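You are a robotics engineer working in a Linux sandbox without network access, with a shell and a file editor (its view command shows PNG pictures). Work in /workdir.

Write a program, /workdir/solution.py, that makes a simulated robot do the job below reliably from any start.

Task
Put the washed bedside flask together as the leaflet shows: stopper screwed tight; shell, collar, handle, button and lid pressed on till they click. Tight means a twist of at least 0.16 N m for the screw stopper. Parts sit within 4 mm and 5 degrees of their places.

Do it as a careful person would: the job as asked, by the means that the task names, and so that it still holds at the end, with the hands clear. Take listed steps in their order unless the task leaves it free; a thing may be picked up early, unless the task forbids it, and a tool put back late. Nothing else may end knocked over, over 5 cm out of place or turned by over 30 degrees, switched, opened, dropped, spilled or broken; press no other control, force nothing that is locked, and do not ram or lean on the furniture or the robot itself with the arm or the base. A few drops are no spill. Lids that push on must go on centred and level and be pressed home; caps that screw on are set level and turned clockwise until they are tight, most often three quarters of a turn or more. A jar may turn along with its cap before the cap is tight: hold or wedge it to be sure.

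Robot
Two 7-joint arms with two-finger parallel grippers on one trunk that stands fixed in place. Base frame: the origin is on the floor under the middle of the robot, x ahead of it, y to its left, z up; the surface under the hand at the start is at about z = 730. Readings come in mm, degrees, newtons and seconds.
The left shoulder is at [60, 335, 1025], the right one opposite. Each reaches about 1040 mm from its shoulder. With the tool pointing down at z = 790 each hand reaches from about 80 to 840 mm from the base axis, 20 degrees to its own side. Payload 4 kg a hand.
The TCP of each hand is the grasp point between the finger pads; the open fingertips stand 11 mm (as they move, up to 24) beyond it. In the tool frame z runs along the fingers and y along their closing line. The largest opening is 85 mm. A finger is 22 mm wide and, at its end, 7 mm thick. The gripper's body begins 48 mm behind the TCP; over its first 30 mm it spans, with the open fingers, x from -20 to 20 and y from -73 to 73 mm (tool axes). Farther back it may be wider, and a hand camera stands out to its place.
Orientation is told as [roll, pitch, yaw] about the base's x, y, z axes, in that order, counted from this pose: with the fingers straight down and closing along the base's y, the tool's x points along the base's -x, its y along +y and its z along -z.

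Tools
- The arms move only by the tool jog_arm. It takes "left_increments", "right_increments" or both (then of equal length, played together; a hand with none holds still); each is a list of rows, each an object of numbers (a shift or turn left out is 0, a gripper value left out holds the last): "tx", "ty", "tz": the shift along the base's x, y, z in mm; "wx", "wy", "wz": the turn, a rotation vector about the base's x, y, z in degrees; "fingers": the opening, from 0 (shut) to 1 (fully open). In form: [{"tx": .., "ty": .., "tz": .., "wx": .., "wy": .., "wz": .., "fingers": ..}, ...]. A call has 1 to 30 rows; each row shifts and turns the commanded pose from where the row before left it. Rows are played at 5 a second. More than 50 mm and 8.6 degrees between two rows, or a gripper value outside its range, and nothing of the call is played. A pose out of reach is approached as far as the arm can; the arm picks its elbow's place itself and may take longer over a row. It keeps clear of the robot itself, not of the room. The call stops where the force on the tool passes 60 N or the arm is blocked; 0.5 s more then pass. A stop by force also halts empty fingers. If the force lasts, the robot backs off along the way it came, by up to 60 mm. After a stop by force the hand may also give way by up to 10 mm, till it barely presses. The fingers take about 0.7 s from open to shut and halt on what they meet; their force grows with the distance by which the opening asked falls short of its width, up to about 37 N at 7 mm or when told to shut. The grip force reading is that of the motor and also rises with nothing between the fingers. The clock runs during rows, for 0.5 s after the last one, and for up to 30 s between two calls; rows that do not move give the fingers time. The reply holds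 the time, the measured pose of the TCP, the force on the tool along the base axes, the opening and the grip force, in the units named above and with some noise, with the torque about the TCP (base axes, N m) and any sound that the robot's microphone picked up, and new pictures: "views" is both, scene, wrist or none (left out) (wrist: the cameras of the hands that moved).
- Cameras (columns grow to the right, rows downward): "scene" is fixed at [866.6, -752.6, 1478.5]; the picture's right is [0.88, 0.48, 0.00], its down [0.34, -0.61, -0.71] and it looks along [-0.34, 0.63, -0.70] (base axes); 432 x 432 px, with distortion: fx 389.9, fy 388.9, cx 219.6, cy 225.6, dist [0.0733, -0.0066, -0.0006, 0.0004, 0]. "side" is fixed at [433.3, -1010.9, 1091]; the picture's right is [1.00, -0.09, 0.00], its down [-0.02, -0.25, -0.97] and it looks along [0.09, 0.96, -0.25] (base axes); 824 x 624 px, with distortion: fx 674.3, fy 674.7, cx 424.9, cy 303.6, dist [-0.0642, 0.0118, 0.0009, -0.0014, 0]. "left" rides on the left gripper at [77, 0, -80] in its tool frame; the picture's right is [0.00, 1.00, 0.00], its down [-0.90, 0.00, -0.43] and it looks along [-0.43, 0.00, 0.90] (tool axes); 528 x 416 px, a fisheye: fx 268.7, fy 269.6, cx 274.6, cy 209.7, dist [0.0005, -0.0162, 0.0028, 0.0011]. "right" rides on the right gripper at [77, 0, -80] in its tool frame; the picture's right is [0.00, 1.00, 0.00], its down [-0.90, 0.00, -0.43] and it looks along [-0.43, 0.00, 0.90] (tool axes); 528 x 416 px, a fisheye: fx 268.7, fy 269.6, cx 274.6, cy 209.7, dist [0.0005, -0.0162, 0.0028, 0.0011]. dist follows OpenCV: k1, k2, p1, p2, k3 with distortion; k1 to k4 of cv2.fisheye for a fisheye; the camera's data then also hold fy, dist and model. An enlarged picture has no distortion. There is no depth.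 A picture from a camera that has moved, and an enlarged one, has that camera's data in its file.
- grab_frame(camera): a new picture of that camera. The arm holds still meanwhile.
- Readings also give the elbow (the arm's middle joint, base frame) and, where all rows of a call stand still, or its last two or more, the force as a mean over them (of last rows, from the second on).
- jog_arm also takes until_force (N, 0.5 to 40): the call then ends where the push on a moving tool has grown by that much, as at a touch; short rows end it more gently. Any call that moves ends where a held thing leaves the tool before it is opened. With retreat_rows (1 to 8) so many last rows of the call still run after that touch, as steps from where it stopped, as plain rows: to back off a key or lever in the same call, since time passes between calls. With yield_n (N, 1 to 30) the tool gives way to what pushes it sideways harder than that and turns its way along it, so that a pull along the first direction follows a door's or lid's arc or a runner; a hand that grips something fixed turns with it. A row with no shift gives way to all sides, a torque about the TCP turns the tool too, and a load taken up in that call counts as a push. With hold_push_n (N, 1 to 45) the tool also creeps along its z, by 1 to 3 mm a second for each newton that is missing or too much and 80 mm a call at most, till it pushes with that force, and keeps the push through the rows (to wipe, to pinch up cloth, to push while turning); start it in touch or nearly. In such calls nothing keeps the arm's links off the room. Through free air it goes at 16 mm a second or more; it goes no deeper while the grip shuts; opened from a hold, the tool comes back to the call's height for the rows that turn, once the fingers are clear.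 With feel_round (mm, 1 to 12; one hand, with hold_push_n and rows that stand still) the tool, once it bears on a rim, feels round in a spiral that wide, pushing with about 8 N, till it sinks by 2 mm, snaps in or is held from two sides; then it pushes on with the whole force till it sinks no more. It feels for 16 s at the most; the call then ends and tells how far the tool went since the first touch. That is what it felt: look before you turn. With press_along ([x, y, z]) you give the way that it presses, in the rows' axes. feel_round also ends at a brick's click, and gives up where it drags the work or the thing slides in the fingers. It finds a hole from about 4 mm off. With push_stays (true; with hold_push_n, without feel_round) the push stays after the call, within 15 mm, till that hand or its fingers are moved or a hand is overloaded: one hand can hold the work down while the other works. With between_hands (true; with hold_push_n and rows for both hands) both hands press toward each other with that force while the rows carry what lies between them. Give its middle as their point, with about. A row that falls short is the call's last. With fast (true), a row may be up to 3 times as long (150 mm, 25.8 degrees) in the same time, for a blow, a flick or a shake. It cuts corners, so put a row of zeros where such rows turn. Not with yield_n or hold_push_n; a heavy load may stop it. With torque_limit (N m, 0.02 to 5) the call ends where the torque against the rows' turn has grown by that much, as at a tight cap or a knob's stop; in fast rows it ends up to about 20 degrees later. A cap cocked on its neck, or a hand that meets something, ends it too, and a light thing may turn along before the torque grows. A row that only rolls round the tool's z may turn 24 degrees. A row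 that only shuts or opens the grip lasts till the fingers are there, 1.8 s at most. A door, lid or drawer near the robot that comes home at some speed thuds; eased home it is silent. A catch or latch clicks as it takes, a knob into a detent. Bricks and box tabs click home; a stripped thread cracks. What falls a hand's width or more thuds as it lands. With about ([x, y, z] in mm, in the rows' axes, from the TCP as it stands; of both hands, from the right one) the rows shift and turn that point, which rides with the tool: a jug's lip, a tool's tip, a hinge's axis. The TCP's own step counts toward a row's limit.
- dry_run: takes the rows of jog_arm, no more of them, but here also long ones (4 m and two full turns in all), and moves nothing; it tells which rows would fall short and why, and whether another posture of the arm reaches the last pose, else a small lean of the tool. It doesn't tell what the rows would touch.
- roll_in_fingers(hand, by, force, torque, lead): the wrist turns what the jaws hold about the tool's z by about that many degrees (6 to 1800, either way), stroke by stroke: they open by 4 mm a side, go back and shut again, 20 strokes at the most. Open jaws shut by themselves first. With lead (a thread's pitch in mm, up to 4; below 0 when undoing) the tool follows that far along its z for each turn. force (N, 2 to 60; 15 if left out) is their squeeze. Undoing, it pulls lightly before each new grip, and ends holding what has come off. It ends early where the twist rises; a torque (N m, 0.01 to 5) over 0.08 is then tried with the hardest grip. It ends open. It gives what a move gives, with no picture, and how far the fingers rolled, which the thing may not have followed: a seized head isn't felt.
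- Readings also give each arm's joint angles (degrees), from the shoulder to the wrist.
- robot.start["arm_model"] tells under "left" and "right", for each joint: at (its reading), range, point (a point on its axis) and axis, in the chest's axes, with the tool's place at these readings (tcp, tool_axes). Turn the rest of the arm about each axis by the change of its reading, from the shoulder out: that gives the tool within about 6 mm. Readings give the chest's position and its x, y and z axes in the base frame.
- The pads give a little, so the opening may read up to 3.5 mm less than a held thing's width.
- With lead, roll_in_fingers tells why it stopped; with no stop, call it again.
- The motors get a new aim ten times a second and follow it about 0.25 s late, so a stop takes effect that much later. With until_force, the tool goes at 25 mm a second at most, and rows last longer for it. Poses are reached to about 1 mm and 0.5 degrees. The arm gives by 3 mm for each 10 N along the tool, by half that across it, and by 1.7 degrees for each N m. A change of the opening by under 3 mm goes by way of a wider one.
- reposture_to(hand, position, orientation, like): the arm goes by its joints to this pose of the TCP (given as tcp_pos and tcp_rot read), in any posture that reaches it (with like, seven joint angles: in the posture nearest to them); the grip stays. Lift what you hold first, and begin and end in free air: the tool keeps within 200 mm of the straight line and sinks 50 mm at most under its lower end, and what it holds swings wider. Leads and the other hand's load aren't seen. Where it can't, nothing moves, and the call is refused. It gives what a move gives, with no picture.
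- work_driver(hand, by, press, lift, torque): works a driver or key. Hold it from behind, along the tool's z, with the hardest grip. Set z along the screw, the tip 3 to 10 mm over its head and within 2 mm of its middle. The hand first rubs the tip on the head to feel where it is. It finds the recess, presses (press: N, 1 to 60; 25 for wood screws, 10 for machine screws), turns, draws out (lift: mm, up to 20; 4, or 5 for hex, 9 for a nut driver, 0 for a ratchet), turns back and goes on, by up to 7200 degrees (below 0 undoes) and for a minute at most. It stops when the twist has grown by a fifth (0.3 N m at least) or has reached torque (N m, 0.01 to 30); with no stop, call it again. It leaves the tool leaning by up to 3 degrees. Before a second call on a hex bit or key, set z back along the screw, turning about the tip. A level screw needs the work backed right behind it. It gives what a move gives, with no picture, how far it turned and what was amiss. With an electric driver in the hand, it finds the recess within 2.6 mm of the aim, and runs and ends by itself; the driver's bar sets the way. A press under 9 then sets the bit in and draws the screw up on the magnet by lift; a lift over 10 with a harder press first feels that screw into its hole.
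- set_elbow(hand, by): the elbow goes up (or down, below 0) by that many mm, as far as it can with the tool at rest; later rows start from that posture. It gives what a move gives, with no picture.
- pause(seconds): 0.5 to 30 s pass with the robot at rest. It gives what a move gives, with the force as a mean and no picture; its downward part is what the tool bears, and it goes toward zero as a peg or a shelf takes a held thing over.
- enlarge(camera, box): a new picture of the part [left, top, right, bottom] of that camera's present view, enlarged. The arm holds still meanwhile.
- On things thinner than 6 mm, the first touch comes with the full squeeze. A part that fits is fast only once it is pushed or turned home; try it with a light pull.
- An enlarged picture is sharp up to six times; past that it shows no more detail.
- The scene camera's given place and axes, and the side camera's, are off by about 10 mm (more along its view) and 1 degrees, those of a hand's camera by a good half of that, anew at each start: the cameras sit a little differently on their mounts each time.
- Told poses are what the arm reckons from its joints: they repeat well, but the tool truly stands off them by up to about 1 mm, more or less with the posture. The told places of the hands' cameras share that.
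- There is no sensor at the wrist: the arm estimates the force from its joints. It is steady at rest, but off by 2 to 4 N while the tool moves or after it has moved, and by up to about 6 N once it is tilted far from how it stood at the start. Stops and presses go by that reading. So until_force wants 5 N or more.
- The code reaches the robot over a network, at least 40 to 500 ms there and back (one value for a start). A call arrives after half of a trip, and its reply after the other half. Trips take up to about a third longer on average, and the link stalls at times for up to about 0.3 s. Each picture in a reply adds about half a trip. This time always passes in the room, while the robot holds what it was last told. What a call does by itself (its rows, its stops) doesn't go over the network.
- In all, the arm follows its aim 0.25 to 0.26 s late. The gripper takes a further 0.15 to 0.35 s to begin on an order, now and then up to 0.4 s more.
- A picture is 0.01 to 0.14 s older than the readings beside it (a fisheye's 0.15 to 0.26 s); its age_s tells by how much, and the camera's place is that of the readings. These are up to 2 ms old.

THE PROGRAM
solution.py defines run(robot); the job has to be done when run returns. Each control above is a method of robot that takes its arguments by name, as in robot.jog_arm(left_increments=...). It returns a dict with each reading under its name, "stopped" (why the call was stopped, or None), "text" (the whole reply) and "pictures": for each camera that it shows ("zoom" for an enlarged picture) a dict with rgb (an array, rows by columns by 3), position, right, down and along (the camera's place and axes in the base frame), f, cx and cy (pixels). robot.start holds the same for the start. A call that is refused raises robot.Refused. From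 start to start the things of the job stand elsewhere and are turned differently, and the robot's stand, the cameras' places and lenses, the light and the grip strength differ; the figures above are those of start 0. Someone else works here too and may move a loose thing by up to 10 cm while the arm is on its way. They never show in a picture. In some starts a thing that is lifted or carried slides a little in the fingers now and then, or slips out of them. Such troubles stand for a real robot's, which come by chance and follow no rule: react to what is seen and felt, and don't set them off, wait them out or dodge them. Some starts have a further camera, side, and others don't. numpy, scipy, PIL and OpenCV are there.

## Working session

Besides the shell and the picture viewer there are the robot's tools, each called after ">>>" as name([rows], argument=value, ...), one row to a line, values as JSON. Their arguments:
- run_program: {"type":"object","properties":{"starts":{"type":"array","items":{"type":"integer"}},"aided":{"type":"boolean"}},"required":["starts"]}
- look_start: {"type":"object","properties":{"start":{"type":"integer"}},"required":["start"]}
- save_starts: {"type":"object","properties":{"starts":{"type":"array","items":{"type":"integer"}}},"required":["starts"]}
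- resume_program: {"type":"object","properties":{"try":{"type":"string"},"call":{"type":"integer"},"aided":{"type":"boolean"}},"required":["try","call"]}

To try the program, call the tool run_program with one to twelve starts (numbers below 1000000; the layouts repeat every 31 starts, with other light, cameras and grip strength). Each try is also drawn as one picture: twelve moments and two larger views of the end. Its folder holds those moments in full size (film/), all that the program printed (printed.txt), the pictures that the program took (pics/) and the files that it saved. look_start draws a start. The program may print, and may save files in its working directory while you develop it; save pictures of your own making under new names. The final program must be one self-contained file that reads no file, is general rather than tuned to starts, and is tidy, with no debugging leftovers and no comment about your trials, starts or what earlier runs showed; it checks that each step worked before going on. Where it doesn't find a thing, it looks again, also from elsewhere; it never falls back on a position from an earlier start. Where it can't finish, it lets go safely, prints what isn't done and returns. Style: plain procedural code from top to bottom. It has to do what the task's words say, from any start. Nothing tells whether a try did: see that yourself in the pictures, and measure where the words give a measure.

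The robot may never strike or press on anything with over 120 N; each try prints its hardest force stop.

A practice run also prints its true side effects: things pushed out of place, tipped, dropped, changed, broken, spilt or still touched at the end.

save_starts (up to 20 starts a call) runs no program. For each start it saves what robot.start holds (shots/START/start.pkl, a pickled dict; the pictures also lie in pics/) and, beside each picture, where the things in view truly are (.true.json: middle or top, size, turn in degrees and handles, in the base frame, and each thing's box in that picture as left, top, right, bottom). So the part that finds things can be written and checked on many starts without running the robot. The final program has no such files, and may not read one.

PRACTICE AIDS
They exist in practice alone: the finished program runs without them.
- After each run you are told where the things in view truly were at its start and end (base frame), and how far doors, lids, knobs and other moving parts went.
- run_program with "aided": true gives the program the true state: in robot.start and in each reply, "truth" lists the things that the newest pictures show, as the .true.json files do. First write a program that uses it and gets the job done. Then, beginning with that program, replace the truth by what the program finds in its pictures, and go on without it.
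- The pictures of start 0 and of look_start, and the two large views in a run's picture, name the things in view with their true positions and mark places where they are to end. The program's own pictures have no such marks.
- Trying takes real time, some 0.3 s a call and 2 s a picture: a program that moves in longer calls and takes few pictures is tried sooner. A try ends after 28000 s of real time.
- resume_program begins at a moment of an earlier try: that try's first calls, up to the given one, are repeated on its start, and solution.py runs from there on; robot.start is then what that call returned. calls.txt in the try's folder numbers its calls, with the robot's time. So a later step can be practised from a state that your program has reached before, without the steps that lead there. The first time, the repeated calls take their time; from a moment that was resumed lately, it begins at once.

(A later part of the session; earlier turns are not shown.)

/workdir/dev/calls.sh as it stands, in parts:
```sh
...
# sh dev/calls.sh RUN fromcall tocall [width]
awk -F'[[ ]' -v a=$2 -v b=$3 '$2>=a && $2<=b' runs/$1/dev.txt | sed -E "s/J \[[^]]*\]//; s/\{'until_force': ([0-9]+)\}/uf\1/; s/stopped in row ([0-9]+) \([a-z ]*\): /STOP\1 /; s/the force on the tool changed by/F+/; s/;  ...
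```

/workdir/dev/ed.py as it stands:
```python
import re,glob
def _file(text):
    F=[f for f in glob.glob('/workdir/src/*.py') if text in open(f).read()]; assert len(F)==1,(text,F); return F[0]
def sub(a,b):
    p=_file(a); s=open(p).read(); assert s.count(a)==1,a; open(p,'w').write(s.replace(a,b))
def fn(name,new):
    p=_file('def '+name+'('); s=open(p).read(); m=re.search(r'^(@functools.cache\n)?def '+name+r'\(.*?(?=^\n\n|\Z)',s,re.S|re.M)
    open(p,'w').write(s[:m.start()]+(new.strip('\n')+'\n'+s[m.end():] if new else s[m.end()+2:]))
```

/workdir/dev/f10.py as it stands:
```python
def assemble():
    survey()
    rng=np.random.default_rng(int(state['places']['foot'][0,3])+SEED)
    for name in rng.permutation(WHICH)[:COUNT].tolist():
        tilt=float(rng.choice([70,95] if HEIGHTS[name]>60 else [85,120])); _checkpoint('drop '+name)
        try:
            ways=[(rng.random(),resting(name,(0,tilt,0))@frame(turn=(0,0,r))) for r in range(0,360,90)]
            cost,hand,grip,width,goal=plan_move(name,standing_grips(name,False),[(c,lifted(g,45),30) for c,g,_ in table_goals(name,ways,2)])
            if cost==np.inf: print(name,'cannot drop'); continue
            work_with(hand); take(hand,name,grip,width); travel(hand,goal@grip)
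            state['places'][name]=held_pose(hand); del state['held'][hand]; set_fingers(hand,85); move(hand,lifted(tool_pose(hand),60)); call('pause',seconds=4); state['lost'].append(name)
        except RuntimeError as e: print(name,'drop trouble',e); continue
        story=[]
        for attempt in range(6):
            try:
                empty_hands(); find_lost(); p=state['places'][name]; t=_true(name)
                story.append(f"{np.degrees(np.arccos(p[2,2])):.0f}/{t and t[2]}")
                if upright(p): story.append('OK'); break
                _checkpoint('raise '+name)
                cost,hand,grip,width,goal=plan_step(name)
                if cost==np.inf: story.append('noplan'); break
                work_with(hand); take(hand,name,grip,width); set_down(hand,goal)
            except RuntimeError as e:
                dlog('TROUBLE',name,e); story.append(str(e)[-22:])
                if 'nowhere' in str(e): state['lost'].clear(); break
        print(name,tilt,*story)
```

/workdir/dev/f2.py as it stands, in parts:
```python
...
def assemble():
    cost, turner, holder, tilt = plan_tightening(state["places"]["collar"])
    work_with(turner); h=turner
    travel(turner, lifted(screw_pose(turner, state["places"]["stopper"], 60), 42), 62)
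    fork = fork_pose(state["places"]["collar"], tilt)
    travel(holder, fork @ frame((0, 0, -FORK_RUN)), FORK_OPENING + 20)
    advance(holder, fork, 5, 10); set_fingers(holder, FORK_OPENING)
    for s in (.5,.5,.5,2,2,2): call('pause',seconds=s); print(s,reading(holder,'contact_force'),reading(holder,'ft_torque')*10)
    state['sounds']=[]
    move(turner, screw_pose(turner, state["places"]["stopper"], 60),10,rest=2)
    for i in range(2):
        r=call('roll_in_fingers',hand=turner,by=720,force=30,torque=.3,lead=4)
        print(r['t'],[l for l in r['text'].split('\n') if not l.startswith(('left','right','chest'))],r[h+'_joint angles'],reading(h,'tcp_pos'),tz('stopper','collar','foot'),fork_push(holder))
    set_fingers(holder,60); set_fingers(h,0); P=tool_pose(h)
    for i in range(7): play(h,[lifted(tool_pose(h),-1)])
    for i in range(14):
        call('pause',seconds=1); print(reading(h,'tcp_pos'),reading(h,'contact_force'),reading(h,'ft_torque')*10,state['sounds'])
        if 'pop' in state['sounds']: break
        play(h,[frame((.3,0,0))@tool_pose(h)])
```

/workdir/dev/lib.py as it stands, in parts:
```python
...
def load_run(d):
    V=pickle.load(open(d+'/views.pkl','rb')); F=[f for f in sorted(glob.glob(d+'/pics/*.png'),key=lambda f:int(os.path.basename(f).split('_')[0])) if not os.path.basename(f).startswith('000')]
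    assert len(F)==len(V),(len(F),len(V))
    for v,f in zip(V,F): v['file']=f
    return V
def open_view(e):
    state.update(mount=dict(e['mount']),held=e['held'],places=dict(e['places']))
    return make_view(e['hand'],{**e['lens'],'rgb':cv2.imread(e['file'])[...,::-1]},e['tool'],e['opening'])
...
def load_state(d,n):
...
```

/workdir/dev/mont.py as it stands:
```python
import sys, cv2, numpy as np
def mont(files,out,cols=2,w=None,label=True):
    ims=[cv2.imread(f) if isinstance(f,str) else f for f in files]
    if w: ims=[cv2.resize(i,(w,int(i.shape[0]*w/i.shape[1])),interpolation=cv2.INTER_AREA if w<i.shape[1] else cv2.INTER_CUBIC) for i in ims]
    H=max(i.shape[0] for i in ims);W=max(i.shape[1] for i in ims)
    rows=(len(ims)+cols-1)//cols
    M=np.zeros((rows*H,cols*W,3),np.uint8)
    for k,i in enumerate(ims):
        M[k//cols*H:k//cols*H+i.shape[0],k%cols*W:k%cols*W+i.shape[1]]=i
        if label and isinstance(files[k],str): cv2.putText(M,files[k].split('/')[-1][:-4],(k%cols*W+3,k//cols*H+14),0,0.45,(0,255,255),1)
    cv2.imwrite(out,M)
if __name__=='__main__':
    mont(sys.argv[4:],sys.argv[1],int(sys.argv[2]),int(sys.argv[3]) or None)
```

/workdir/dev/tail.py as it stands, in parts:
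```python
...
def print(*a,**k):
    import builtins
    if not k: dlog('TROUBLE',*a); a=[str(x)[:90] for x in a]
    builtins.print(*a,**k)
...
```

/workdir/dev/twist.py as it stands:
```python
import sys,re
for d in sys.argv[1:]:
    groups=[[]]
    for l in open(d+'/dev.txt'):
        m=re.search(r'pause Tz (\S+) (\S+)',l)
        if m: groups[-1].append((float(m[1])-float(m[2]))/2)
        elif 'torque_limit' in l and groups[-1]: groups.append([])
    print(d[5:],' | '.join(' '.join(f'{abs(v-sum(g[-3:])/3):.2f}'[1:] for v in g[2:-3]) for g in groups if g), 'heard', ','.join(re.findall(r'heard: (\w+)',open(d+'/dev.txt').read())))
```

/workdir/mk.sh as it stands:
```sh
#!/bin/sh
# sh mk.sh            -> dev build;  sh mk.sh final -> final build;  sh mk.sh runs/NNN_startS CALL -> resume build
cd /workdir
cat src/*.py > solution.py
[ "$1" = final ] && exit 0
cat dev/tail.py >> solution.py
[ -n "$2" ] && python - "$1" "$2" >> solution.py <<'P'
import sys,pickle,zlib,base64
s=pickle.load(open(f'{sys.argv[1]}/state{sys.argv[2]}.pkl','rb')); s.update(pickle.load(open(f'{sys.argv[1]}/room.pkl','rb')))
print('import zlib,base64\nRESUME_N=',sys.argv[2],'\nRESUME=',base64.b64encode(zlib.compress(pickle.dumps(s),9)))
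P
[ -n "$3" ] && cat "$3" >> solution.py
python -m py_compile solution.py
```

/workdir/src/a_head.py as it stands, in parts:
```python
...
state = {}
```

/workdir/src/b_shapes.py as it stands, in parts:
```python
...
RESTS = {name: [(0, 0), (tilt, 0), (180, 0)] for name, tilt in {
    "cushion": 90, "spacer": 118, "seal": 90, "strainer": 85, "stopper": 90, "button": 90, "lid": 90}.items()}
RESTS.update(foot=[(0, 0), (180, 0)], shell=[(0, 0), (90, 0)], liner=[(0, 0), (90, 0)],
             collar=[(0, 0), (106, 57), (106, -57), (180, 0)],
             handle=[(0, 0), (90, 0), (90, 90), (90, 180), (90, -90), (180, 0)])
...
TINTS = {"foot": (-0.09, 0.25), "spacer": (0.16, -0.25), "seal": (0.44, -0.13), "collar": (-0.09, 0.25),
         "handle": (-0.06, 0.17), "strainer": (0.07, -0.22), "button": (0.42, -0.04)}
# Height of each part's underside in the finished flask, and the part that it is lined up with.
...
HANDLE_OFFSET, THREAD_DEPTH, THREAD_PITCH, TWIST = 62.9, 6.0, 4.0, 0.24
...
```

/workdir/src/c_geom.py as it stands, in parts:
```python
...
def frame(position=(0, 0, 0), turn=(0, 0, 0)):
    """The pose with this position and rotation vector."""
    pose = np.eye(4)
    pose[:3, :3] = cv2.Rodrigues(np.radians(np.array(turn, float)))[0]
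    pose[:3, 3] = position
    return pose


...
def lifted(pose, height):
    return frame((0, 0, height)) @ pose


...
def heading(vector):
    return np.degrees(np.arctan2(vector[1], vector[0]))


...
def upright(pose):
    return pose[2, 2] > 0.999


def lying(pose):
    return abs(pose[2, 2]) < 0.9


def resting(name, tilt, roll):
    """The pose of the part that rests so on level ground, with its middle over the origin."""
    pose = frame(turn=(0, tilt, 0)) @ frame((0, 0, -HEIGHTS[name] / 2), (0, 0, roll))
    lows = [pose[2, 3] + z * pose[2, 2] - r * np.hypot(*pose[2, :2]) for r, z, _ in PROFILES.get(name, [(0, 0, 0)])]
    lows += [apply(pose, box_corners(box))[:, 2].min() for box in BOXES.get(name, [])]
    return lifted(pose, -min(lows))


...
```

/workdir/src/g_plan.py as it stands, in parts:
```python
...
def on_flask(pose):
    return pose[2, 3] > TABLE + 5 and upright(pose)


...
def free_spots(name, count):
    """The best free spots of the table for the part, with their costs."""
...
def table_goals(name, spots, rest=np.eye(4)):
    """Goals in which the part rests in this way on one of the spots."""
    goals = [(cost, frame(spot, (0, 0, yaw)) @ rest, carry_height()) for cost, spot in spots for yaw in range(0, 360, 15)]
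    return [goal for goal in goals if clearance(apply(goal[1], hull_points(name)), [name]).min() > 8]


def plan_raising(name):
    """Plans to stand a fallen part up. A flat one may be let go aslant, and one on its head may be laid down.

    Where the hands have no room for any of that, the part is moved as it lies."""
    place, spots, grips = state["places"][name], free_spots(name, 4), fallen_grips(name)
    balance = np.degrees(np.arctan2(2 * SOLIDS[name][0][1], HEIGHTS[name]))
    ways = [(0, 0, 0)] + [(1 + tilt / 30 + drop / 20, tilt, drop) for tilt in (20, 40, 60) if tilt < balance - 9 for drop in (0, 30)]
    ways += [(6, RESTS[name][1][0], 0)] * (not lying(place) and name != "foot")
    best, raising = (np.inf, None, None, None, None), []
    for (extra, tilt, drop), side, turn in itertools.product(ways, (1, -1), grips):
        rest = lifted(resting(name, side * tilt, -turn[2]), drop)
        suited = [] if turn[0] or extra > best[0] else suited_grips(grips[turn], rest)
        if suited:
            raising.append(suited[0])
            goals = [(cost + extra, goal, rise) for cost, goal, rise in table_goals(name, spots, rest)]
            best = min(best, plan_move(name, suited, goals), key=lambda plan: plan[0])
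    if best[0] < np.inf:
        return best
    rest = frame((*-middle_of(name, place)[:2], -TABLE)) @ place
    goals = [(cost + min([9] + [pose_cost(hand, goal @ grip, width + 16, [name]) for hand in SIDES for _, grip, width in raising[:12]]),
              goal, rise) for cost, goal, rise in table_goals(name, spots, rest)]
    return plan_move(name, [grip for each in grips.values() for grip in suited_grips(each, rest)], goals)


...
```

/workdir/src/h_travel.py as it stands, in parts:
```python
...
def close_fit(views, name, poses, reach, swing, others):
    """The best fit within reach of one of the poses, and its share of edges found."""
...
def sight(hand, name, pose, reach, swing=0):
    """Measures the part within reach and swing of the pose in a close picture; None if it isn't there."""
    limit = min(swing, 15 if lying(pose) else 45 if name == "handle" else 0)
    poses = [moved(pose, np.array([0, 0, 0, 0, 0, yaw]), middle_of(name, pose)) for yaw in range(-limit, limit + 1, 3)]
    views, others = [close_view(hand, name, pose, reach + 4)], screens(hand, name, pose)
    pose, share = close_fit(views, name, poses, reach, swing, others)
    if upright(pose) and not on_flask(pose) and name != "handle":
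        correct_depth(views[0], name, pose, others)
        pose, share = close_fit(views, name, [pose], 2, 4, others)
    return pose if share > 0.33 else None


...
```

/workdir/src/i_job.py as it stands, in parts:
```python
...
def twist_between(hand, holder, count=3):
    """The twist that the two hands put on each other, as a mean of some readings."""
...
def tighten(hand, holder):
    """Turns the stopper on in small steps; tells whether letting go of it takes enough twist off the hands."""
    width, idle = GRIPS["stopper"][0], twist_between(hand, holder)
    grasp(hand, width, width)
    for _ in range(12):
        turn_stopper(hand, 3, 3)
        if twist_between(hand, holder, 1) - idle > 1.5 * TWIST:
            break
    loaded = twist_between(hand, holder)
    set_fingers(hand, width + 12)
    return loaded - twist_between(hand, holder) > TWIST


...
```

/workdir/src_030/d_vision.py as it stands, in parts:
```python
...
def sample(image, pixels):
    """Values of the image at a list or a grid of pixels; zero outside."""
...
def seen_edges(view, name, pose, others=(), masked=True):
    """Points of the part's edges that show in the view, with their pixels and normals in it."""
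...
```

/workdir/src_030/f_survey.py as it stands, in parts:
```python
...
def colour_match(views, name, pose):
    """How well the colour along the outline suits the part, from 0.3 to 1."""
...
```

```bash
cd /workdir; cp -r src src_031; python dev/twist.py runs/031_* | cut -c1-200; for s in 7 8; do grep -B7 "did not get" runs/031_start$s/dev.txt | sed -E "s/J \[[^]]*\]//; s/ +/ /g; s/, /,/g; s/stopped in row/STOP/; s/\(.*changed by//" | cut -c1-160 | grep -E "SIGHT|until|STOP|PLAN| 3 \["; done; grep -hE "INSPECT|PLAN (collar|button)" runs/031_start{3,8,24}/dev.txt | sed -E 's/ +/ /g; s/, /,/g; s/dyaw.*tilt/t/' | cut -c1-130
```

```text
031_start0 .13 .29 .11 .22 .29 | .06 .39 .81 .66 .62 .41 heard snap,snap,snap,snap,snap
031_start1 .03 .16 .13 .20 .15 .13 .13 .64 .66 .48 .60 heard snap,snap,snap,snap,snap
031_start24 .10 .41 .45 .39 .68 .68 .67 .64 heard snap,snap,snap,snap,snap
031_start3 .03 .10 .07 .47 .55 .36 .46 heard snap,snap,snap,snap,snap
031_start30 .08 .26 .62 .69 .46 .53 heard snap,snap,snap,snap,snap
031_start4 .16 .45 .28 .82 .66 .71 .53 heard snap,snap,snap,snap,snap
031_start7 .00 .39 .28 .27 .23 heard snap,snap,snap,snap,snap
031_start8 .08 .09 .08 .11 .09 .13 .12 .01 .02 .05 .05 .05 .04 .05 .05 .04 | .07 .26 .57 .62 .45 .47 heard snap,snap,snap,snap,snap
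[253 551s] PLAN button 0.0 right tilt 0.0 goal [ 397. -157.4 962.3] 0.0
[255 555s] SIGHT button ok 0.46 [551.5 -35.3 730. ] moved [ 0.7 12.3 0. ] err [-64.5 -47.3 0. ] dyaw 0.0 tilt 0 z [730.0,752.0]
[257 558s] jog r 4 {'until_force': 10} [551.6,-35.3,767.8] [0.0,-0.2,179.8] F [-0.9,0.8,1.0] Tz 0.05 op 37.6 0.0 
[258 560s] jog r 3 [551.5,-35.3,767.8] [0.0,-0.2,179.8] F [-1.1,0.6,1.1] Tz 0.03 op 0.0 25.9 
[353 716s] SIGHT button ok 0.43 [ 656.2 -195.4 730. ] moved [-0.4 -5.4 0. ] err [ 1.2 -2.4 1. ] dyaw -0.0 tilt 68 z [725.0,755.0]
[354 717s] jog r 3 [655.9,-195.3,784.3] [0.1,0.3,104.9] F [-0.1,0.7,0.1] Tz 0.0 op 38.0 0.1 
[355 719s] jog r 4 {'until_force': 10} [656.2,-195.4,767.2] [0.1,0.3,104.9] F [-1.4,0.6,1.9] Tz 0.06 op 38.0 0.1 
[356 720s] jog r 3 [657.9,-195.6,775.9] [-0.4,-0.1,104.8] F [-2.5,-0.8,12.1] Tz 0.02 op 0.0 18.9 
[357 722s] jog r 3 [654.8,-195.2,793.3] [-0.2,0.0,104.8] F [-1.2,0.5,1.1] Tz 0.17 op 38.0 0.2 
[113 277s] PLAN collar 1.8 right tilt 0.0 goal [388.8 52. 882. ] -75.0
[127 312s] INSPECT collar 0.22 [439.8 -81.7 765.2] axis [ 0.9 -0.4 -0.2] [0.14,0.18,0.22,0.18,0.22,0.12] err [17. 15.4 0.4] t 0 z 
[141 389s] INSPECT collar 0.52 [422.2 -98.3 761.8] axis [0. 0. 1.] [0.52,0.19,0.23,0.17,0.17,0.23] err [ 0.5 -0.1 -0.2] t 0 z [730
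[141 389s] PLAN collar 2.0 left tilt 0.0 goal [388.8 52. 882. ] -75.0
[278 707s] PLAN button 0.1 right tilt 0.0 goal [390.2 50.5 962.3] 0.0
[123 251s] PLAN collar 2.9 right tilt 30.0 goal [401.6 -64.7 882. ] 120.0
[295 574s] PLAN button 0.2 right tilt 0.0 goal [398.9 -62.2 962.3] 30.0
[310 605s] INSPECT button 0.03 [ 570. -158. 741.] axis [0. 0. 1.] [0.1,0.13,0.12,0.13] err [-85. 35. 1.] t 68 z [725.0,755.0]
[323 632s] INSPECT button 0.38 [ 656.6 -189.9 741. ] axis [0. 0. 1.] [0.38,0.39,0.38,0.38] err [1.6 3.1 1. ] t 68 z [725.0,755.0]
[349 707s] INSPECT button 0.07 [380.5 543.8 741. ] axis [0. 0. 1.] [0.18,0.18,0.22,0.18] err [-274.5 736.8 1. ] t 68 z [725.0,755.
[349 707s] INSPECT button 0.00 [343.4 558.6 740.8] axis [0.9 0.4 0. ] [] err [-311.6 751.6 0.8] t 68 z [725.0,755.0]
[349 707s] PLAN button 0.2 right tilt 0.0 goal [398.9 -62.2 962.3] 30.0
[363 732s] INSPECT button 0.60 [ 654.5 -191.3 741.7] axis [ 0.7 0.7 -0. ] [0.35,0.56,0.6,0.43] err [-0.5 0.7 0.7] t 90 z [726.0,75
[363 732s] PLAN button 4.7 right tilt 75.0 goal [508.2 45.3 732.2] 135.0
[384 777s] INSPECT button 0.64 [508.1 45.5 741. ] axis [0. 0. 1.] [0.68,0.34,0.33,0.43] err [-0.9 0.5 0. ] t 0 z [730.0,752.0]
[384 777s] PLAN button 0.0 left tilt 0.0 goal [398.9 -62.2 962.3] -15.0
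[125 273s] PLAN collar 5.0 left tilt 0.0 goal [ 400.1 -109. 882. ] -150.0
[140 308s] INSPECT collar 0.02 [412.9 0. 761.8] axis [0. 0. 1.] [0.06,0.1,0.11,0.07,0.07,0.05] err [-122.6 12.7 -0.2] t 0 z [730.0
[153 374s] INSPECT collar 0.67 [537.5 -8.5 761.8] axis [0. 0. 1.] [0.67,0.17,0.18,0.17,0.18,0.16] err [-0.1 1.3 -0.2] t 0 z [730.0
[153 374s] PLAN collar 4.2 right tilt 0.0 goal [ 400.1 -109. 882. ] -150.0
[297 663s] PLAN button 2.6 right tilt 40.0 goal [ 400.4 -109.9 962.3] 15.0
```

```bash
cd /workdir && export OPENBLAS_NUM_THREADS=1 && sed -n '/^def colour_match/,/^def [a-z_]*(.*):$/p' src/*.py | head -24; cat > v/e.py <<'E'
exec(open('dev/ed.py').read())
sub('''"stopper": 90, "button": 90, "lid": 90}.items()}
RESTS.update(foot=[(0, 0), (180, 0)], shell=[(0, 0), (90, 0)], liner=[(0, 0), (90, 0)],
''','''"stopper": 90, "lid": 90}.items()}
RESTS.update(shell=[(0, 0), (90, 0)], liner=[(0, 0), (90, 0)], button=[(0, 0), (90, 0), (68, 0), (180, 0)],
''')
sub('''    "cushion": 90, "spacer": 118''','''    "foot": 90, "cushion": 90, "spacer": 118''')
sub('(not lying(place) and name != "foot")','(not lying(place))')
sub('''        if twist_between(hand, holder, 1) - idle > 1.5 * TWIST:
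''','''        if all(twist_between(hand, holder, count) - idle > 1.4 * TWIST for count in (1, 3)):
''')
sub('''    if upright(pose) and not on_flask(pose) and name != "handle":
        correct_depth''','''    if not on_flask(pose) and share * colour_match(views, name, pose) < 0.25:
        return None
    if upright(pose) and not on_flask(pose) and name != "handle":
        correct_depth''')
E
python v/e.py; python - <<'E'
s=open('dev/f10.py').read()
s=s.replace('''            ways=[(rng.random(),resting(name,(0,tilt,0))@frame(turn=(0,0,r))) for r in range(0,360,90)]
''','''            spots=free_spots(name,2); G=[(c+e,lifted(g,45),30) for r,e in zip(range(0,360,90),rng.random(4)) for c,g,_ in table_goals(name,spots,resting(name,tilt,r))]
''').replace('[(c,lifted(g,45),30) for c,g,_ in table_goals(name,ways,2)]','G').replace('range(6):','range(7):')
open('dev/f10.py','w').write(s)
E
cat > v/q.py <<'E'
exec(open('/workdir/dev/lib.py').read())
import collections; R=collections.defaultdict(list)
for d in sorted(glob.glob('runs/031_*'))+sorted(glob.glob('runs/028_*')):
    V=pickle.load(open(d+'/views.pkl','rb')); load_state(d[5:],min(int(re.findall(r'\d+',os.path.basename(f))[0]) for f in glob.glob(d+'/state*.pkl')))
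    for v in V:
        if v['name'] and v['by'][-1]=='sight' and 'take' in v['by']:
            n=v['name']; t=v['truth'].get(n)
            if t and t.get('tilt',0)<3 and np.linalg.norm(np.array(t['centre'][:2])-v['pose'][:2,3])<8:
                w=open_view(d[5:],v); p,s=close_fit([w],n,[v['pose']],8,180,[]); R[n].append((round(colour_match([w],n,p),2),round(s*colour_match([w],n,p),2)))
for n in R: print(n,np.min(R[n],0),np.median(R[n],0),end='; ')
E
grep -n "def open_view" -A8 dev/lib.py | cut -c1-200
```

```text
def colour_match(views, name, pose):
    """How well the colour along the outline suits the part, from 0.3 to 1."""
    edges = [(view, seen_edges(view, name, pose)[1]) for view in views]
    colours = [sample(view["log"], pixels) - state["white"][view["hand"]] for view, pixels in edges]
    red, green, blue = np.vstack([np.zeros(3), *colours]).mean(0)
    shades = np.outer(np.linspace(0.5, 1.7, 25), TINTS.get(name, (0.01, -0.01)))
    miss = np.linalg.norm(shades - [red - green, blue - green], axis=1).min()
    return 0.3 + 0.7 * np.exp(-(max(0, miss - 0.04) / 0.06) ** 2)


def unoccupied(name, pose, places):
36:def open_view(e):
37-    state.update(mount=dict(e['mount']),held=e['held'],places=dict(e['places']))
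38-    return make_view(e['hand'],{**e['lens'],'rgb':cv2.imread(e['file'])[...,::-1]},e['tool'],e['opening'])
39-def others_of(e):
40-    P=dict(e['places'])
41-    for n,g in e['held'].values(): P[n]=e['tool']@g
42-    return [(n,p) for n,p in P.items() if n!=e['name'] and np.linalg.norm((p-e['pose'])[:2,3])<160]
43-def survey_views(d):
44-    V=[open_view(e) for e in load_run(d)[:10]]
```

```bash
cd /workdir && export OPENBLAS_NUM_THREADS=1 && sed -i "s/V=pickle.load(open(d+'\/views.pkl','rb'))/V=load_run(d[5:])/; s/open_view(d\[5:\],v)/open_view(v)/" v/q.py && python v/q.py 2>&1 | tail -5; (echo 'SEED=0; WHICH=PARTS[1:]; COUNT=8'; cat dev/f10.py) > v/f.py; sh mk.sh "" "" v/f.py
```

```text
Traceback (most recent call last):
  File "/workdir/v/q.py", line 4, in <module>
    V=load_run(d[5:]); load_state(d[5:],min(int(re.findall(r'\d+',os.path.basename(f))[0]) for f in glob.glob(d+'/state*.pkl')))
  File "<string>", line 32, in load_run
FileNotFoundError: [Errno 2] No such file or directory: '031_start0/views.pkl'
```

```bash
cd /workdir && export OPENBLAS_NUM_THREADS=1 && sed -i "s/V=load_run(d\[5:\])/V=load_run(d)/" v/q.py && python v/q.py 2>&1 | tail -5
```

```text
foot [0.99 0.61] [1.   0.83]; cushion [0.83 0.57] [1.   0.72]; shell [0.94 0.55] [1.  0.7]; liner [0.93 0.3 ] [1.  0.7]; spacer [1.   0.78] [1.   0.81]; seal [0.89 0.8 ] [1.   0.84]; collar [1.   0.78] [1.   0.84]; handle [1.   0.68] [1.   0.74]; strainer [1.   0.73] [1.   0.88]; stopper [1.   0.67] [1.   0.85]; button [0.36 0.3 ] [1.   0.82]; lid [0.81 0.72] [1.   0.89]; 
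```

```bash
cd /workdir && export OPENBLAS_NUM_THREADS=1 && cat > dev/q43.py <<'E'
# tints and shares of true close sights
exec(open('/workdir/dev/lib.py').read())
import collections; R=collections.defaultdict(list)
for d in sorted(glob.glob('runs/03[01]_*'))+sorted(glob.glob('runs/028_*')):
    V=load_run(d); load_state(d[5:],min(int(re.findall(r'\d+',os.path.basename(f))[0]) for f in glob.glob(d+'/state*.pkl')))
    for v in V:
        if v['name'] and v['by'][-1]=='sight' and 'take' in v['by']:
            n=v['name']; t=v['truth'].get(n)
            if t and t.get('tilt',0)<3 and np.linalg.norm(np.array(t['centre'][:2])-v['pose'][:2,3])<8:
                w=open_view(v); p,s=close_fit([w],n,[v['pose']],8,180,[])
                r,g,b=(sample(w['log'],seen_edges(w,n,p)[1])-state['white'][w['hand']]).mean(0); R[n].append((r-g,b-g,s,colour_match([w],n,p)))
                if s<.5: print(d[5:],v['n'],n,round(s,2),end='; ')
pickle.dump(dict(R),open('v/tints.pkl','wb')); print()
np.set_printoptions(precision=2,suppress=True)
for n in R:
    a=np.array(R[n]); ang=np.degrees(np.arctan2(a[:,1],a[:,0])); m=np.hypot(a[:,0],a[:,1]); T=TINTS.get(n)
    print(n,'mag',np.percentile(m,[0,50,100]),*(['ang',np.percentile(ang,[0,50,100]).round(),'model',round(np.hypot(*T),2),round(heading(T))] if T else []),'col',a[:,3].min().round(2))
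E
python dev/q43.py
```

```text
028_start14 63 liner 0.33; 
foot mag [0.31 0.43 0.47] ang [111. 113. 117.] model 0.27 110 col 0.95
cushion mag [0.01 0.03 0.07] col 0.77
shell mag [0.01 0.05 0.08] col 0.94
liner mag [0.   0.02 0.05] col 0.93
spacer mag [0.28 0.33 0.39] ang [-59. -55. -52.] model 0.3 -57 col 1.0
seal mag [0.46 0.5  0.54] ang [-19. -14.  -9.] model 0.46 -16 col 0.89
collar mag [0.24 0.34 0.45] ang [107. 113. 115.] model 0.27 110 col 1.0
handle mag [0.07 0.16 0.25] ang [ 95. 106. 110.] model 0.18 109 col 1.0
strainer mag [0.09 0.34 0.43] ang [-78. -72. -68.] model 0.23 -72 col 1.0
stopper mag [0.   0.03 0.06] col 1.0
button mag [0.53 0.62 0.85] ang [-6. -3.  1.] model 0.42 -5 col 0.36
lid mag [0.01 0.05 0.1 ] col 0.81
```

```bash
cd /workdir && export OPENBLAS_NUM_THREADS=1 && cat > v/e.py <<'E'
exec(open('dev/ed.py').read())
sub('''    if not on_flask(pose) and share * colour_match(views, name, pose) < 0.25:
        return None
''','')
sub('''    return pose if share > 0.33 else None
''','''    doubt = 0 if on_flask(pose) else 1 - colour_match(views, name, pose)
    return pose if share > 0.33 + 0.3 * doubt else None
''')
sub('"button": (0.42, -0.04)','"button": (0.5, -0.04)')
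sub('np.linspace(0.5, 1.7, 25)','np.linspace(0.5, 1.8, 27)')
E
python v/e.py; sh mk.sh "" "" v/f.py
```

```text
(no output)
```

>>> run_program(starts=[5,9,11,15,19,25,26,29], aided=true)

```text
start 5: the program ran to its end; ended at 1683 s after 520 calls; force stops 0; side effects: vac seal on the floor; picture: runs/032_start5/film.png
truly, at the start (base frame, mm): flask foot middle [615.0, 46.0, 741.0], turned 125.0 degrees; rubber cushion middle [809.0, -183.0, 742.0], turned 116.0 degrees; glass liner middle [823.0, -26.0, 811.0], turned 93.0 degrees; cork spacer middle [694.0, -20.0, 740.0], turned 134.0 degrees; neck seal middle [461.0, -52.0, 737.0], turned -130.0 degrees; tea strainer middle [716.0, -158.0, 764.0], turned 92.0 degrees; steel shell middle [586.0, 170.0, 805.0], turned 28.0 degrees; spout collar middle [732.0, 98.0, 762.0], turned 46.0 degrees; flask handle middle [591.0, -125.0, 788.0], turned -66.0 degrees; screw stopper middle [664.0, -232.0, 747.0], turned -12.0 degrees; pour button middle [652.0, -87.0, 741.0], turned -50.0 degrees; steel lid middle [805.0, -302.0, 753.0], turned 59.0 degrees; leaflet middle [893.0, 182.0, 863.0], turned -42.0 degrees
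truly, at the end (base frame, mm): 
truly, parts that move: room light switch rocker turns from -7 (shut) to 7 (open) degrees: 7 at the start, 7 to 7 on the way, 7 at the end; door lever turns from 0 (shut) to 40 (open) degrees: -0 at the start, -0 to -0 on the way, -0 at the end
seal 85.0  is nowhere to be seen
strainer 70.0 85/85 0/0 OK
shell 95.0 91/90 0/179 OK
button drop trouble the fingers did not get it
cushion 85.0 89/0 180/0 91/0 180/0 90/0 180/0 90/0
spacer 120.0 0/0 OK
collar 95.0 106/0 0/0 OK
liner 95.0 89/0 0/0 OK
Not done: fit the foot, fit the cushion, fit the shell, fit the liner, fit the spacer, fit

start 9: the program ran to its end; ended at 843 s after 269 calls; force stops 0; side effects: none; picture: runs/032_start9/film.png
truly, at the start (base frame, mm): flask foot middle [454.0, -88.0, 741.0], turned -122.0 degrees; rubber cushion middle [488.0, -232.0, 742.0], turned -47.0 degrees; glass liner middle [516.0, 76.0, 811.0], turned 106.0 degrees; cork spacer middle [328.0, -2.0, 740.0], turned 111.0 degrees; neck seal middle [433.0, 11.0, 737.0], turned 7.0 degrees; tea strainer middle [378.0, 130.0, 764.0], turned 12.0 degrees; steel shell middle [648.0, 169.0, 805.0], turned 45.0 degrees; spout collar middle [619.0, -210.0, 762.0], turned 108.0 degrees; flask handle middle [420.0, -426.0, 788.0], turned 21.0 degrees; screw stopper middle [326.0, -218.0, 747.0], turned 97.0 degrees; pour button middle [529.0, -309.0, 741.0], turned -157.0 degrees; steel lid middle [345.0, -314.0, 753.0], turned 177.0 degrees; shampoo bottle middle [540.0, -505.0, 794.0], turned -85.0 degrees; shower gel bottle middle [410.0, -500.0, 794.0], turned -87.0 degrees; conditioner bottle middle [415.0, -590.0, 794.0], turned -96.0 degrees; drip dish middle [635.0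, -565.0, 739.0], turned -88.0 degrees
truly, at the end (base frame, mm): flask foot middle [454.0, -88.0, 742.0], turned -122.0 degrees; rubber cushion middle [488.0, -232.0, 742.0], turned -47.0 degrees; glass liner middle [524.0, 35.0, 811.0], turned 116.0 degrees; cork spacer middle [356.0, -109.0, 740.0], turned 92.0 degrees; neck seal middle [432.0, 11.0, 737.0], turned 6.0 degrees; tea strainer middle [390.0, -162.0, 764.0], turned 135.0 degrees; steel shell middle [548.0, -155.0, 805.0], turned -75.0 degrees; spout collar middle [476.0, 86.0, 768.0], turned -66.0 degrees; flask handle middle [365.0, 71.0, 788.0], turned 135.0 degrees; screw stopper middle [326.0, -218.0, 747.0], turned 97.0 degrees; pour button middle [529.0, -309.0, 741.0], turned -157.0 degrees; steel lid middle [345.0, -314.0, 753.0], turned 177.0 degrees
liner 70.0 90/90 0/0 OK
strainer 95.0 85/85 0/0 OK
lid cannot drop
collar 95.0 105/106 noplan
shell 95.0 91/90 0/180 OK
spacer 85.0 0/0 OK
handle 70.0 90/90 0/0 OK
button cannot drop
Not done: fit the foot, fit the cushion, fit the shell, fit the liner, fit the spacer, fit

start 11: the program ran to its end; ended at 2561 s after 887 calls; force stops 0; side effects: none; picture: runs/032_start11/film.png
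truly, at the start (base frame, mm): flask foot middle [335.0, 75.0, 741.0], turned 77.0 degrees; rubber cushion middle [245.0, -127.0, 742.0], turned 52.0 degrees; glass liner middle [511.0, 172.0, 811.0], turned 107.0 degrees; cork spacer middle [608.0, 324.0, 740.0], turned 154.0 degrees; neck seal middle [255.0, 292.0, 737.0], turned -75.0 degrees; tea strainer middle [273.0, 177.0, 764.0], turned -65.0 degrees; steel shell middle [419.0, 270.0, 805.0], turned 79.0 degrees; spout collar middle [507.0, 45.0, 762.0], turned 29.0 degrees; flask handle middle [385.0, -47.0, 788.0], turned -65.0 degrees; screw stopper middle [524.0, -288.0, 747.0], turned -179.0 degrees; pour button middle [306.0, -6.0, 741.0], turned 150.0 degrees; steel lid middle [343.0, -202.0, 753.0], turned -73.0 degrees; leaflet middle [736.0, 7.0, 863.0], turned -100.0 degrees; shampoo bottle middle [440.0, -405.0, 794.0], turned -85.0 degrees; shower gel bottle middle [310.0, -400.0, 794.0], turned -87.0 degrees
truly, at the end (base frame, mm): flask foot middle [335.0, 75.0, 741.0], turned 77.0 degrees; rubber cushion middle [245.0, -127.0, 742.0], turned 52.0 degrees; glass liner middle [546.0, 7.0, 811.0], turned 40.0 degrees; cork spacer middle [288.0, -81.0, 740.0], turned -32.0 degrees; neck seal middle [255.0, 292.0, 737.0], turned -75.0 degrees; tea strainer middle [493.0, -128.0, 764.0], turned 122.0 degrees; steel shell middle [419.0, 270.0, 805.0], turned 79.0 degrees; spout collar middle [454.0, 105.0, 762.0], turned -82.0 degrees; flask handle middle [389.0, -57.0, 788.0], turned 30.0 degrees; screw stopper middle [452.0, 31.0, 753.0], turned 31.0 degrees; pour button middle [249.0, 32.0, 741.0], turned 151.0 degrees; steel lid middle [357.0, -255.0, 753.0], turned 130.0 degrees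; leaflet middle [736.0, 7.0, 863.0], turned -100.0 degrees; shower gel bottle middle [310.0, -400.0, 794.0], turned -87.0 degrees; shampoo bottle middle [440.0, -405.0, 794.0], turned -85.0 degrees
truly, parts that move: room light switch rocker turns from -7 (shut) to 7 (open) degrees: 7 at the start, 7 to 7 on the way, 7 at the end
button drop trouble it is not where it was
lid 120.0 0/0 OK
collar 70.0 0/0 OK
liner 70.0 89/90 0/0 OK
strainer 70.0 85/85 0/0 OK
stopper 85.0 86/16 it is not where it was 88/16 it is not where it was 92/16 it is not where it was 91/16 it is not where it was 92/16 it is not where it was 91/16 it is not where it was 91/16 it is not where it was
spacer 85.0 0/0 OK
handle 70.0 89/90 0/180 OK
Not done: fit the foot, fit the cushion, fit the shell, fit the liner, fit the spacer, fit

start 15: the program ran to its end; ended at 2420 s after 732 calls; force stops 0; side effects: none; picture: runs/032_start15/film.png
truly, at the start (base frame, mm): flask foot middle [601.0, -170.0, 741.0], turned -147.0 degrees; rubber cushion middle [424.0, 174.0, 742.0], turned -118.0 degrees; glass liner middle [490.0, -100.0, 811.0], turned -14.0 degrees; cork spacer middle [374.0, 32.0, 740.0], turned 31.0 degrees; neck seal middle [537.0, 132.0, 737.0], turned 32.0 degrees; tea strainer middle [565.0, 53.0, 764.0], turned 147.0 degrees; steel shell middle [501.0, 234.0, 805.0], turned 142.0 degrees; spout collar middle [676.0, -13.0, 762.0], turned 132.0 degrees; flask handle middle [755.0, 46.0, 788.0], turned -89.0 degrees; screw stopper middle [478.0, 78.0, 747.0], turned -137.0 degrees; pour button middle [774.0, -166.0, 741.0], turned -107.0 degrees; steel lid middle [782.0, -348.0, 753.0], turned -56.0 degrees; leaflet middle [801.0, 236.0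, 863.0], turned -37.0 degrees
truly, at the end (base frame, mm): 
truly, parts that move: door lever turns from 0 (shut) to 40 (open) degrees: -0 at the start, -0 to -0 on the way, -0 at the end
button 85.0 68/68 0/0 OK
shell 70.0 90/90 0/179 OK
stopper 120.0 90/0 0/0 OK
seal 85.0 180/0 180/0 90/0 180/0 90/0 180/0 90/0
liner 95.0 89/0 0/0 OK
strainer 70.0 85/0 0/0 OK
collar 70.0 106/0 0/0 OK
lid 120.0 180/0 90/0 90/0 0/0 OK
Not done: fit the foot, fit the cushion, fit the shell, fit the liner, fit the spacer, fit

start 19: the program ran to its end; ended at 1030 s after 316 calls; force stops 0; side effects: none; picture: runs/032_start19/film.png
truly, at the start (base frame, mm): flask foot middle [470.0, -9.0, 741.0], turned -94.0 degrees; rubber cushion middle [459.0, 249.0, 742.0], turned -129.0 degrees; glass liner middle [609.0, 53.0, 811.0], turned -146.0 degrees; cork spacer middle [316.0, 41.0, 740.0], turned -16.0 degrees; neck seal middle [324.0, 243.0, 737.0], turned -63.0 degrees; tea strainer middle [404.0, 168.0, 764.0], turned -20.0 degrees; steel shell middle [564.0, 184.0, 805.0], turned -42.0 degrees; spout collar middle [585.0, -158.0, 762.0], turned -177.0 degrees; flask handle middle [470.0, -313.0, 788.0], turned -159.0 degrees; screw stopper middle [465.0, -187.0, 747.0], turned 111.0 degrees; pour button middle [301.0, 172.0, 741.0], turned -20.0 degrees; steel lid middle [382.0, -173.0, 753.0], turned 171.0 degrees; shampoo bottle middle [490.0, -455.0, 794.0], turned -85.0 degrees; shower gel bottle middle [360.0, -450.0, 794.0], turned -87.0 degrees; leaflet middle [789.0, 28.0, 863.0], turned -83.0 degrees; conditioner bottle middle [365.0, -540.0, 794.0], turned -96.0 degrees
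truly, at the end (base frame, mm): flask foot middle [470.0, -10.0, 741.0], turned -94.0 degrees; rubber cushion middle [459.0, 249.0, 742.0], turned -129.0 degrees; glass liner middle [570.0, 35.0, 811.0], turned 3.0 degrees; cork spacer middle [312.0, 47.0, 740.0], turned -16.0 degrees; neck seal middle [324.0, 243.0, 737.0], turned -63.0 degrees; tea strainer middle [404.0, 168.0, 764.0], turned -20.0 degrees; steel shell middle [367.0, -59.0, 805.0], turned 101.0 degrees; spout collar middle [612.0, -97.0, 762.0], turned -166.0 degrees; flask handle middle [416.0, 77.0, 788.0], turned 45.0 degrees; screw stopper middle [640.0, 185.0, 747.0], turned -138.0 degrees; pour button middle [301.0, 172.0, 741.0], turned -20.0 degrees; steel lid middle [431.0, -179.0, 753.0], turned -147.0 degrees; shower gel bottle middle [360.0, -450.0, 794.0], turned -87.0 degrees; shampoo bottle middle [490.0, -455.0, 794.0], turned -85.0 degrees; conditioner bottle middle [365.0, -540.0, 794.0], turned -96.0 degrees; drip dish middle [585.0, -515.0, 739.0], turned -88.0 degrees
truly, parts that move: room light switch rocker turns from -7 (shut) to 7 (open) degrees: 7 at the start, 7 to 7 on the way, 7 at the end
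collar 70.0 0/0 OK
shell 70.0 90/90 0/0 OK
stopper 85.0 0/180 OK
handle 70.0 89/90 0/0 OK
liner 70.0 89/90 0/0 OK
cushion cannot drop
button cannot drop
lid 120.0 90/90 0/0 OK
Not done: fit the foot, fit the cushion, fit the shell, fit the liner, fit the spacer, fit

start 25: the program ran to its end; ended at 1943 s after 673 calls; force stops 0; side effects: vac lid on the floor; picture: runs/032_start25/film.png
truly, at the start (base frame, mm): flask foot middle [583.0, -303.0, 741.0], turned 11.0 degrees; rubber cushion middle [407.0, 181.0, 742.0], turned 129.0 degrees; glass liner middle [557.0, 219.0, 811.0], turned -139.0 degrees; cork spacer middle [382.0, 271.0, 740.0], turned 26.0 degrees; neck seal middle [628.0, 50.0, 737.0], turned -57.0 degrees; tea strainer middle [642.0, -109.0, 764.0], turned -176.0 degrees; steel shell middle [648.0, 331.0, 805.0], turned 78.0 degrees; spout collar middle [541.0, -52.0, 762.0], turned 158.0 degrees; flask handle middle [463.0, -188.0, 788.0], turned -172.0 degrees; screw stopper middle [505.0, 90.0, 747.0], turned -114.0 degrees; pour button middle [436.0, -336.0, 741.0], turned 70.0 degrees; steel lid middle [379.0, -27.0, 753.0], turned -41.0 degrees; shampoo bottle middle [540.0, -405.0, 794.0], turned -85.0 degrees; shower gel bottle middle [410.0, -400.0, 794.0], turned -87.0 degrees; conditioner bottle middle [415.0, -490.0, 794.0], turned -96.0 degrees; drip dish middle [635.0, -465.0, 739.0], turned -88.0 degrees
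truly, at the end (base frame, mm): flask foot middle [583.0, -303.0, 741.0], turned 11.0 degrees; rubber cushion middle [407.0, 181.0, 742.0], turned 129.0 degrees; glass liner middle [557.0, 219.0, 812.0], turned -132.0 degrees; cork spacer middle [449.0, -77.0, 740.0], turned 109.0 degrees; neck seal middle [561.0, 77.0, 753.0], turned -75.0 degrees; tea strainer middle [642.0, -109.0, 764.0], turned -176.0 degrees; steel shell middle [452.0, 31.0, 805.0], turned 104.0 degrees; spout collar middle [538.0, -29.0, 762.0], turned -105.0 degrees; flask handle middle [463.0, -188.0, 788.0], turned -172.0 degrees; screw stopper middle [441.0, 123.0, 747.0], turned -73.0 degrees; pour button middle [436.0, -336.0, 741.0], turned 70.0 degrees; steel lid middle [950.0, 854.0, 29.0], turned -164.0 degrees; leaflet middle [837.0, 26.0, 863.0], turned -83.0 degrees; shampoo bottle middle [540.0, -405.0, 794.0], turned -85.0 degrees; drip dish middle [635.0, -465.0, 739.0], turned -88.0 degrees; shower gel bottle middle [410.0, -400.0, 794.0], turned -87.0 degrees
stopper 120.0 180/180 90/90 0/0 OK
seal 120.0 180/180 90/90 180/180 90/90 180/180 90/90 180/180
collar 95.0 106/106 0/0 OK
liner drop trouble stopped in row 8 (left hand): the held thing left the tool; the commanded pose is now the 
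spacer 120.0 122/121 0/0 OK
button cannot drop
shell 70.0 90/90 0/0 OK
lid 85.0  is nowhere to be seen
Not done: fit the foot, fit the cushion, fit the shell, fit the liner, fit the spacer, fit

start 26: the program ran to its end; ended at 2243 s after 772 calls; force stops 1, the hardest at 70 N; side effects: vac cushion on the floor; picture: runs/032_start26/film.png
truly, at the start (base frame, mm): flask foot middle [615.0, -62.0, 741.0], turned -53.0 degrees; rubber cushion middle [647.0, -227.0, 742.0], turned 112.0 degrees; glass liner middle [451.0, 48.0, 811.0], turned -170.0 degrees; cork spacer middle [589.0, 82.0, 740.0], turned 147.0 degrees; neck seal middle [512.0, -36.0, 737.0], turned -14.0 degrees; tea strainer middle [710.0, -343.0, 764.0], turned 72.0 degrees; steel shell middle [388.0, -44.0, 805.0], turned 152.0 degrees; spout collar middle [851.0, -140.0, 762.0], turned -108.0 degrees; flask handle middle [737.0, -61.0, 788.0], turned -24.0 degrees; screw stopper middle [715.0, -121.0, 747.0], turned 45.0 degrees; pour button middle [758.0, -264.0, 741.0], turned 113.0 degrees; steel lid middle [776.0, -413.0, 753.0], turned 176.0 degrees; leaflet middle [835.0, 214.0, 863.0], turned -38.0 degrees
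truly, at the end (base frame, mm): flask foot middle [623.0, -55.0, 742.0], turned -55.0 degrees; rubber cushion middle [-281.0, -677.0, 21.0], turned 47.0 degrees; glass liner middle [465.0, 42.0, 812.0], turned -169.0 degrees; cork spacer middle [594.0, 10.0, 740.0], turned -27.0 degrees; neck seal middle [514.0, -31.0, 737.0], turned -12.0 degrees; tea strainer middle [511.0, -138.0, 752.0], turned 28.0 degrees; steel shell middle [388.0, -44.0, 805.0], turned 152.0 degrees; spout collar middle [536.0, -178.0, 767.0], turned -144.0 degrees; flask handle middle [737.0, -61.0, 788.0], turned -24.0 degrees; screw stopper middle [618.0, -181.0, 747.0], turned -148.0 degrees; pour button middle [985.0, -65.0, 741.0], turned -154.0 degrees; steel lid middle [646.0, -318.0, 753.0], turned 48.0 degrees; leaflet middle [839.0, 219.0, 863.0], turned -39.0 degrees
truly, parts that move: room light switch rocker turns from -7 (shut) to 7 (open) degrees: 7 at the start, 7 to 7 on the way, 7 at the end; door lever turns from 0 (shut) to 40 (open) degrees: -0 at the start, -0 to -0 on the way, -0 at the end; door turns from 0 (shut) to 100 (open) degrees: 0 at the start, 0 to 0 on the way, 0 at the end
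liner 95.0 89/90 0/0 OK
collar 95.0  is nowhere to be seen
cushion 85.0 91/90 it is not where it was 89/90 noplan
strainer 95.0 85/85 0/0 OK
stopper 120.0 180/180 90/90 it is not where it was 90/90 0/0 OK
button 120.0 59/90 s now the measured one 78/90 noplan
lid 85.0 92/90 180/180 it is not where it was 0/180 OK
spacer 85.0 0/0 OK
Not done: fit the foot, fit the cushion, fit the shell, fit the liner, fit the spacer, fit

start 29: the program ran to its end; ended at 1694 s after 531 calls; force stops 0; side effects: none; picture: runs/032_start29/film.png
truly, at the start (base frame, mm): flask foot middle [384.0, 3.0, 741.0], turned -153.0 degrees; rubber cushion middle [427.0, 254.0, 742.0], turned 176.0 degrees; glass liner middle [387.0, -184.0, 811.0], turned -94.0 degrees; cork spacer middle [457.0, 170.0, 740.0], turned 158.0 degrees; neck seal middle [547.0, 198.0, 737.0], turned 103.0 degrees; tea strainer middle [352.0, -90.0, 764.0], turned 87.0 degrees; steel shell middle [557.0, 107.0, 805.0], turned -81.0 degrees; spout collar middle [571.0, -255.0, 762.0], turned 96.0 degrees; flask handle middle [503.0, -68.0, 788.0], turned -90.0 degrees; screw stopper middle [626.0, -154.0, 747.0], turned -100.0 degrees; pour button middle [376.0, 196.0, 741.0], turned 91.0 degrees; steel lid middle [327.0, -335.0, 753.0], turned 50.0 degrees; shampoo bottle middle [490.0, -455.0, 794.0], turned -85.0 degrees; leaflet middle [786.0, -46.0, 863.0], turned -92.0 degrees; shower gel bottle middle [360.0, -450.0, 794.0], turned -87.0 degrees; drip dish middle [585.0, -515.0, 739.0], turned -88.0 degrees
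truly, at the end (base frame, mm): flask foot middle [384.0, 3.0, 741.0], turned -153.0 degrees; rubber cushion middle [486.0, 278.0, 742.0], turned 174.0 degrees; glass liner middle [431.0, -179.0, 811.0], turned -105.0 degrees; cork spacer middle [454.0, 175.0, 740.0], turned 157.0 degrees; neck seal middle [547.0, 198.0, 737.0], turned 103.0 degrees; tea strainer middle [358.0, -93.0, 764.0], turned 162.0 degrees; steel shell middle [450.0, 103.0, 777.0], turned -3.0 degrees; spout collar middle [565.0, -216.0, 762.0], turned 22.0 degrees; flask handle middle [503.0, -68.0, 788.0], turned -90.0 degrees; screw stopper middle [533.0, 87.0, 747.0], turned -113.0 degrees; pour button middle [376.0, 196.0, 741.0], turned 91.0 degrees; steel lid middle [385.0, 88.0, 753.0], turned 80.0 degrees; shampoo bottle middle [490.0, -455.0, 794.0], turned -85.0 degrees; leaflet middle [786.0, -46.0, 863.0], turned -92.0 degrees; shower gel bottle middle [360.0, -450.0, 794.0], turned -87.0 degrees; drip dish middle [585.0, -515.0, 739.0], turned -88.0 degrees
lid 85.0 90/90 0/0 OK
liner 95.0 90/90 0/0 OK
shell 70.0  is nowhere to be seen
stopper 120.0 180/180 does not reach its aim 0/180 OK
cushion drop trouble it is not where it was
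strainer 70.0 85/86 85/85 85/85 85/85 0/0 OK
collar 70.0 106/106 0/0 OK
button cannot drop
Not done: fit the foot, fit the cushion, fit the shell, fit the liner, fit the spacer, fit
```

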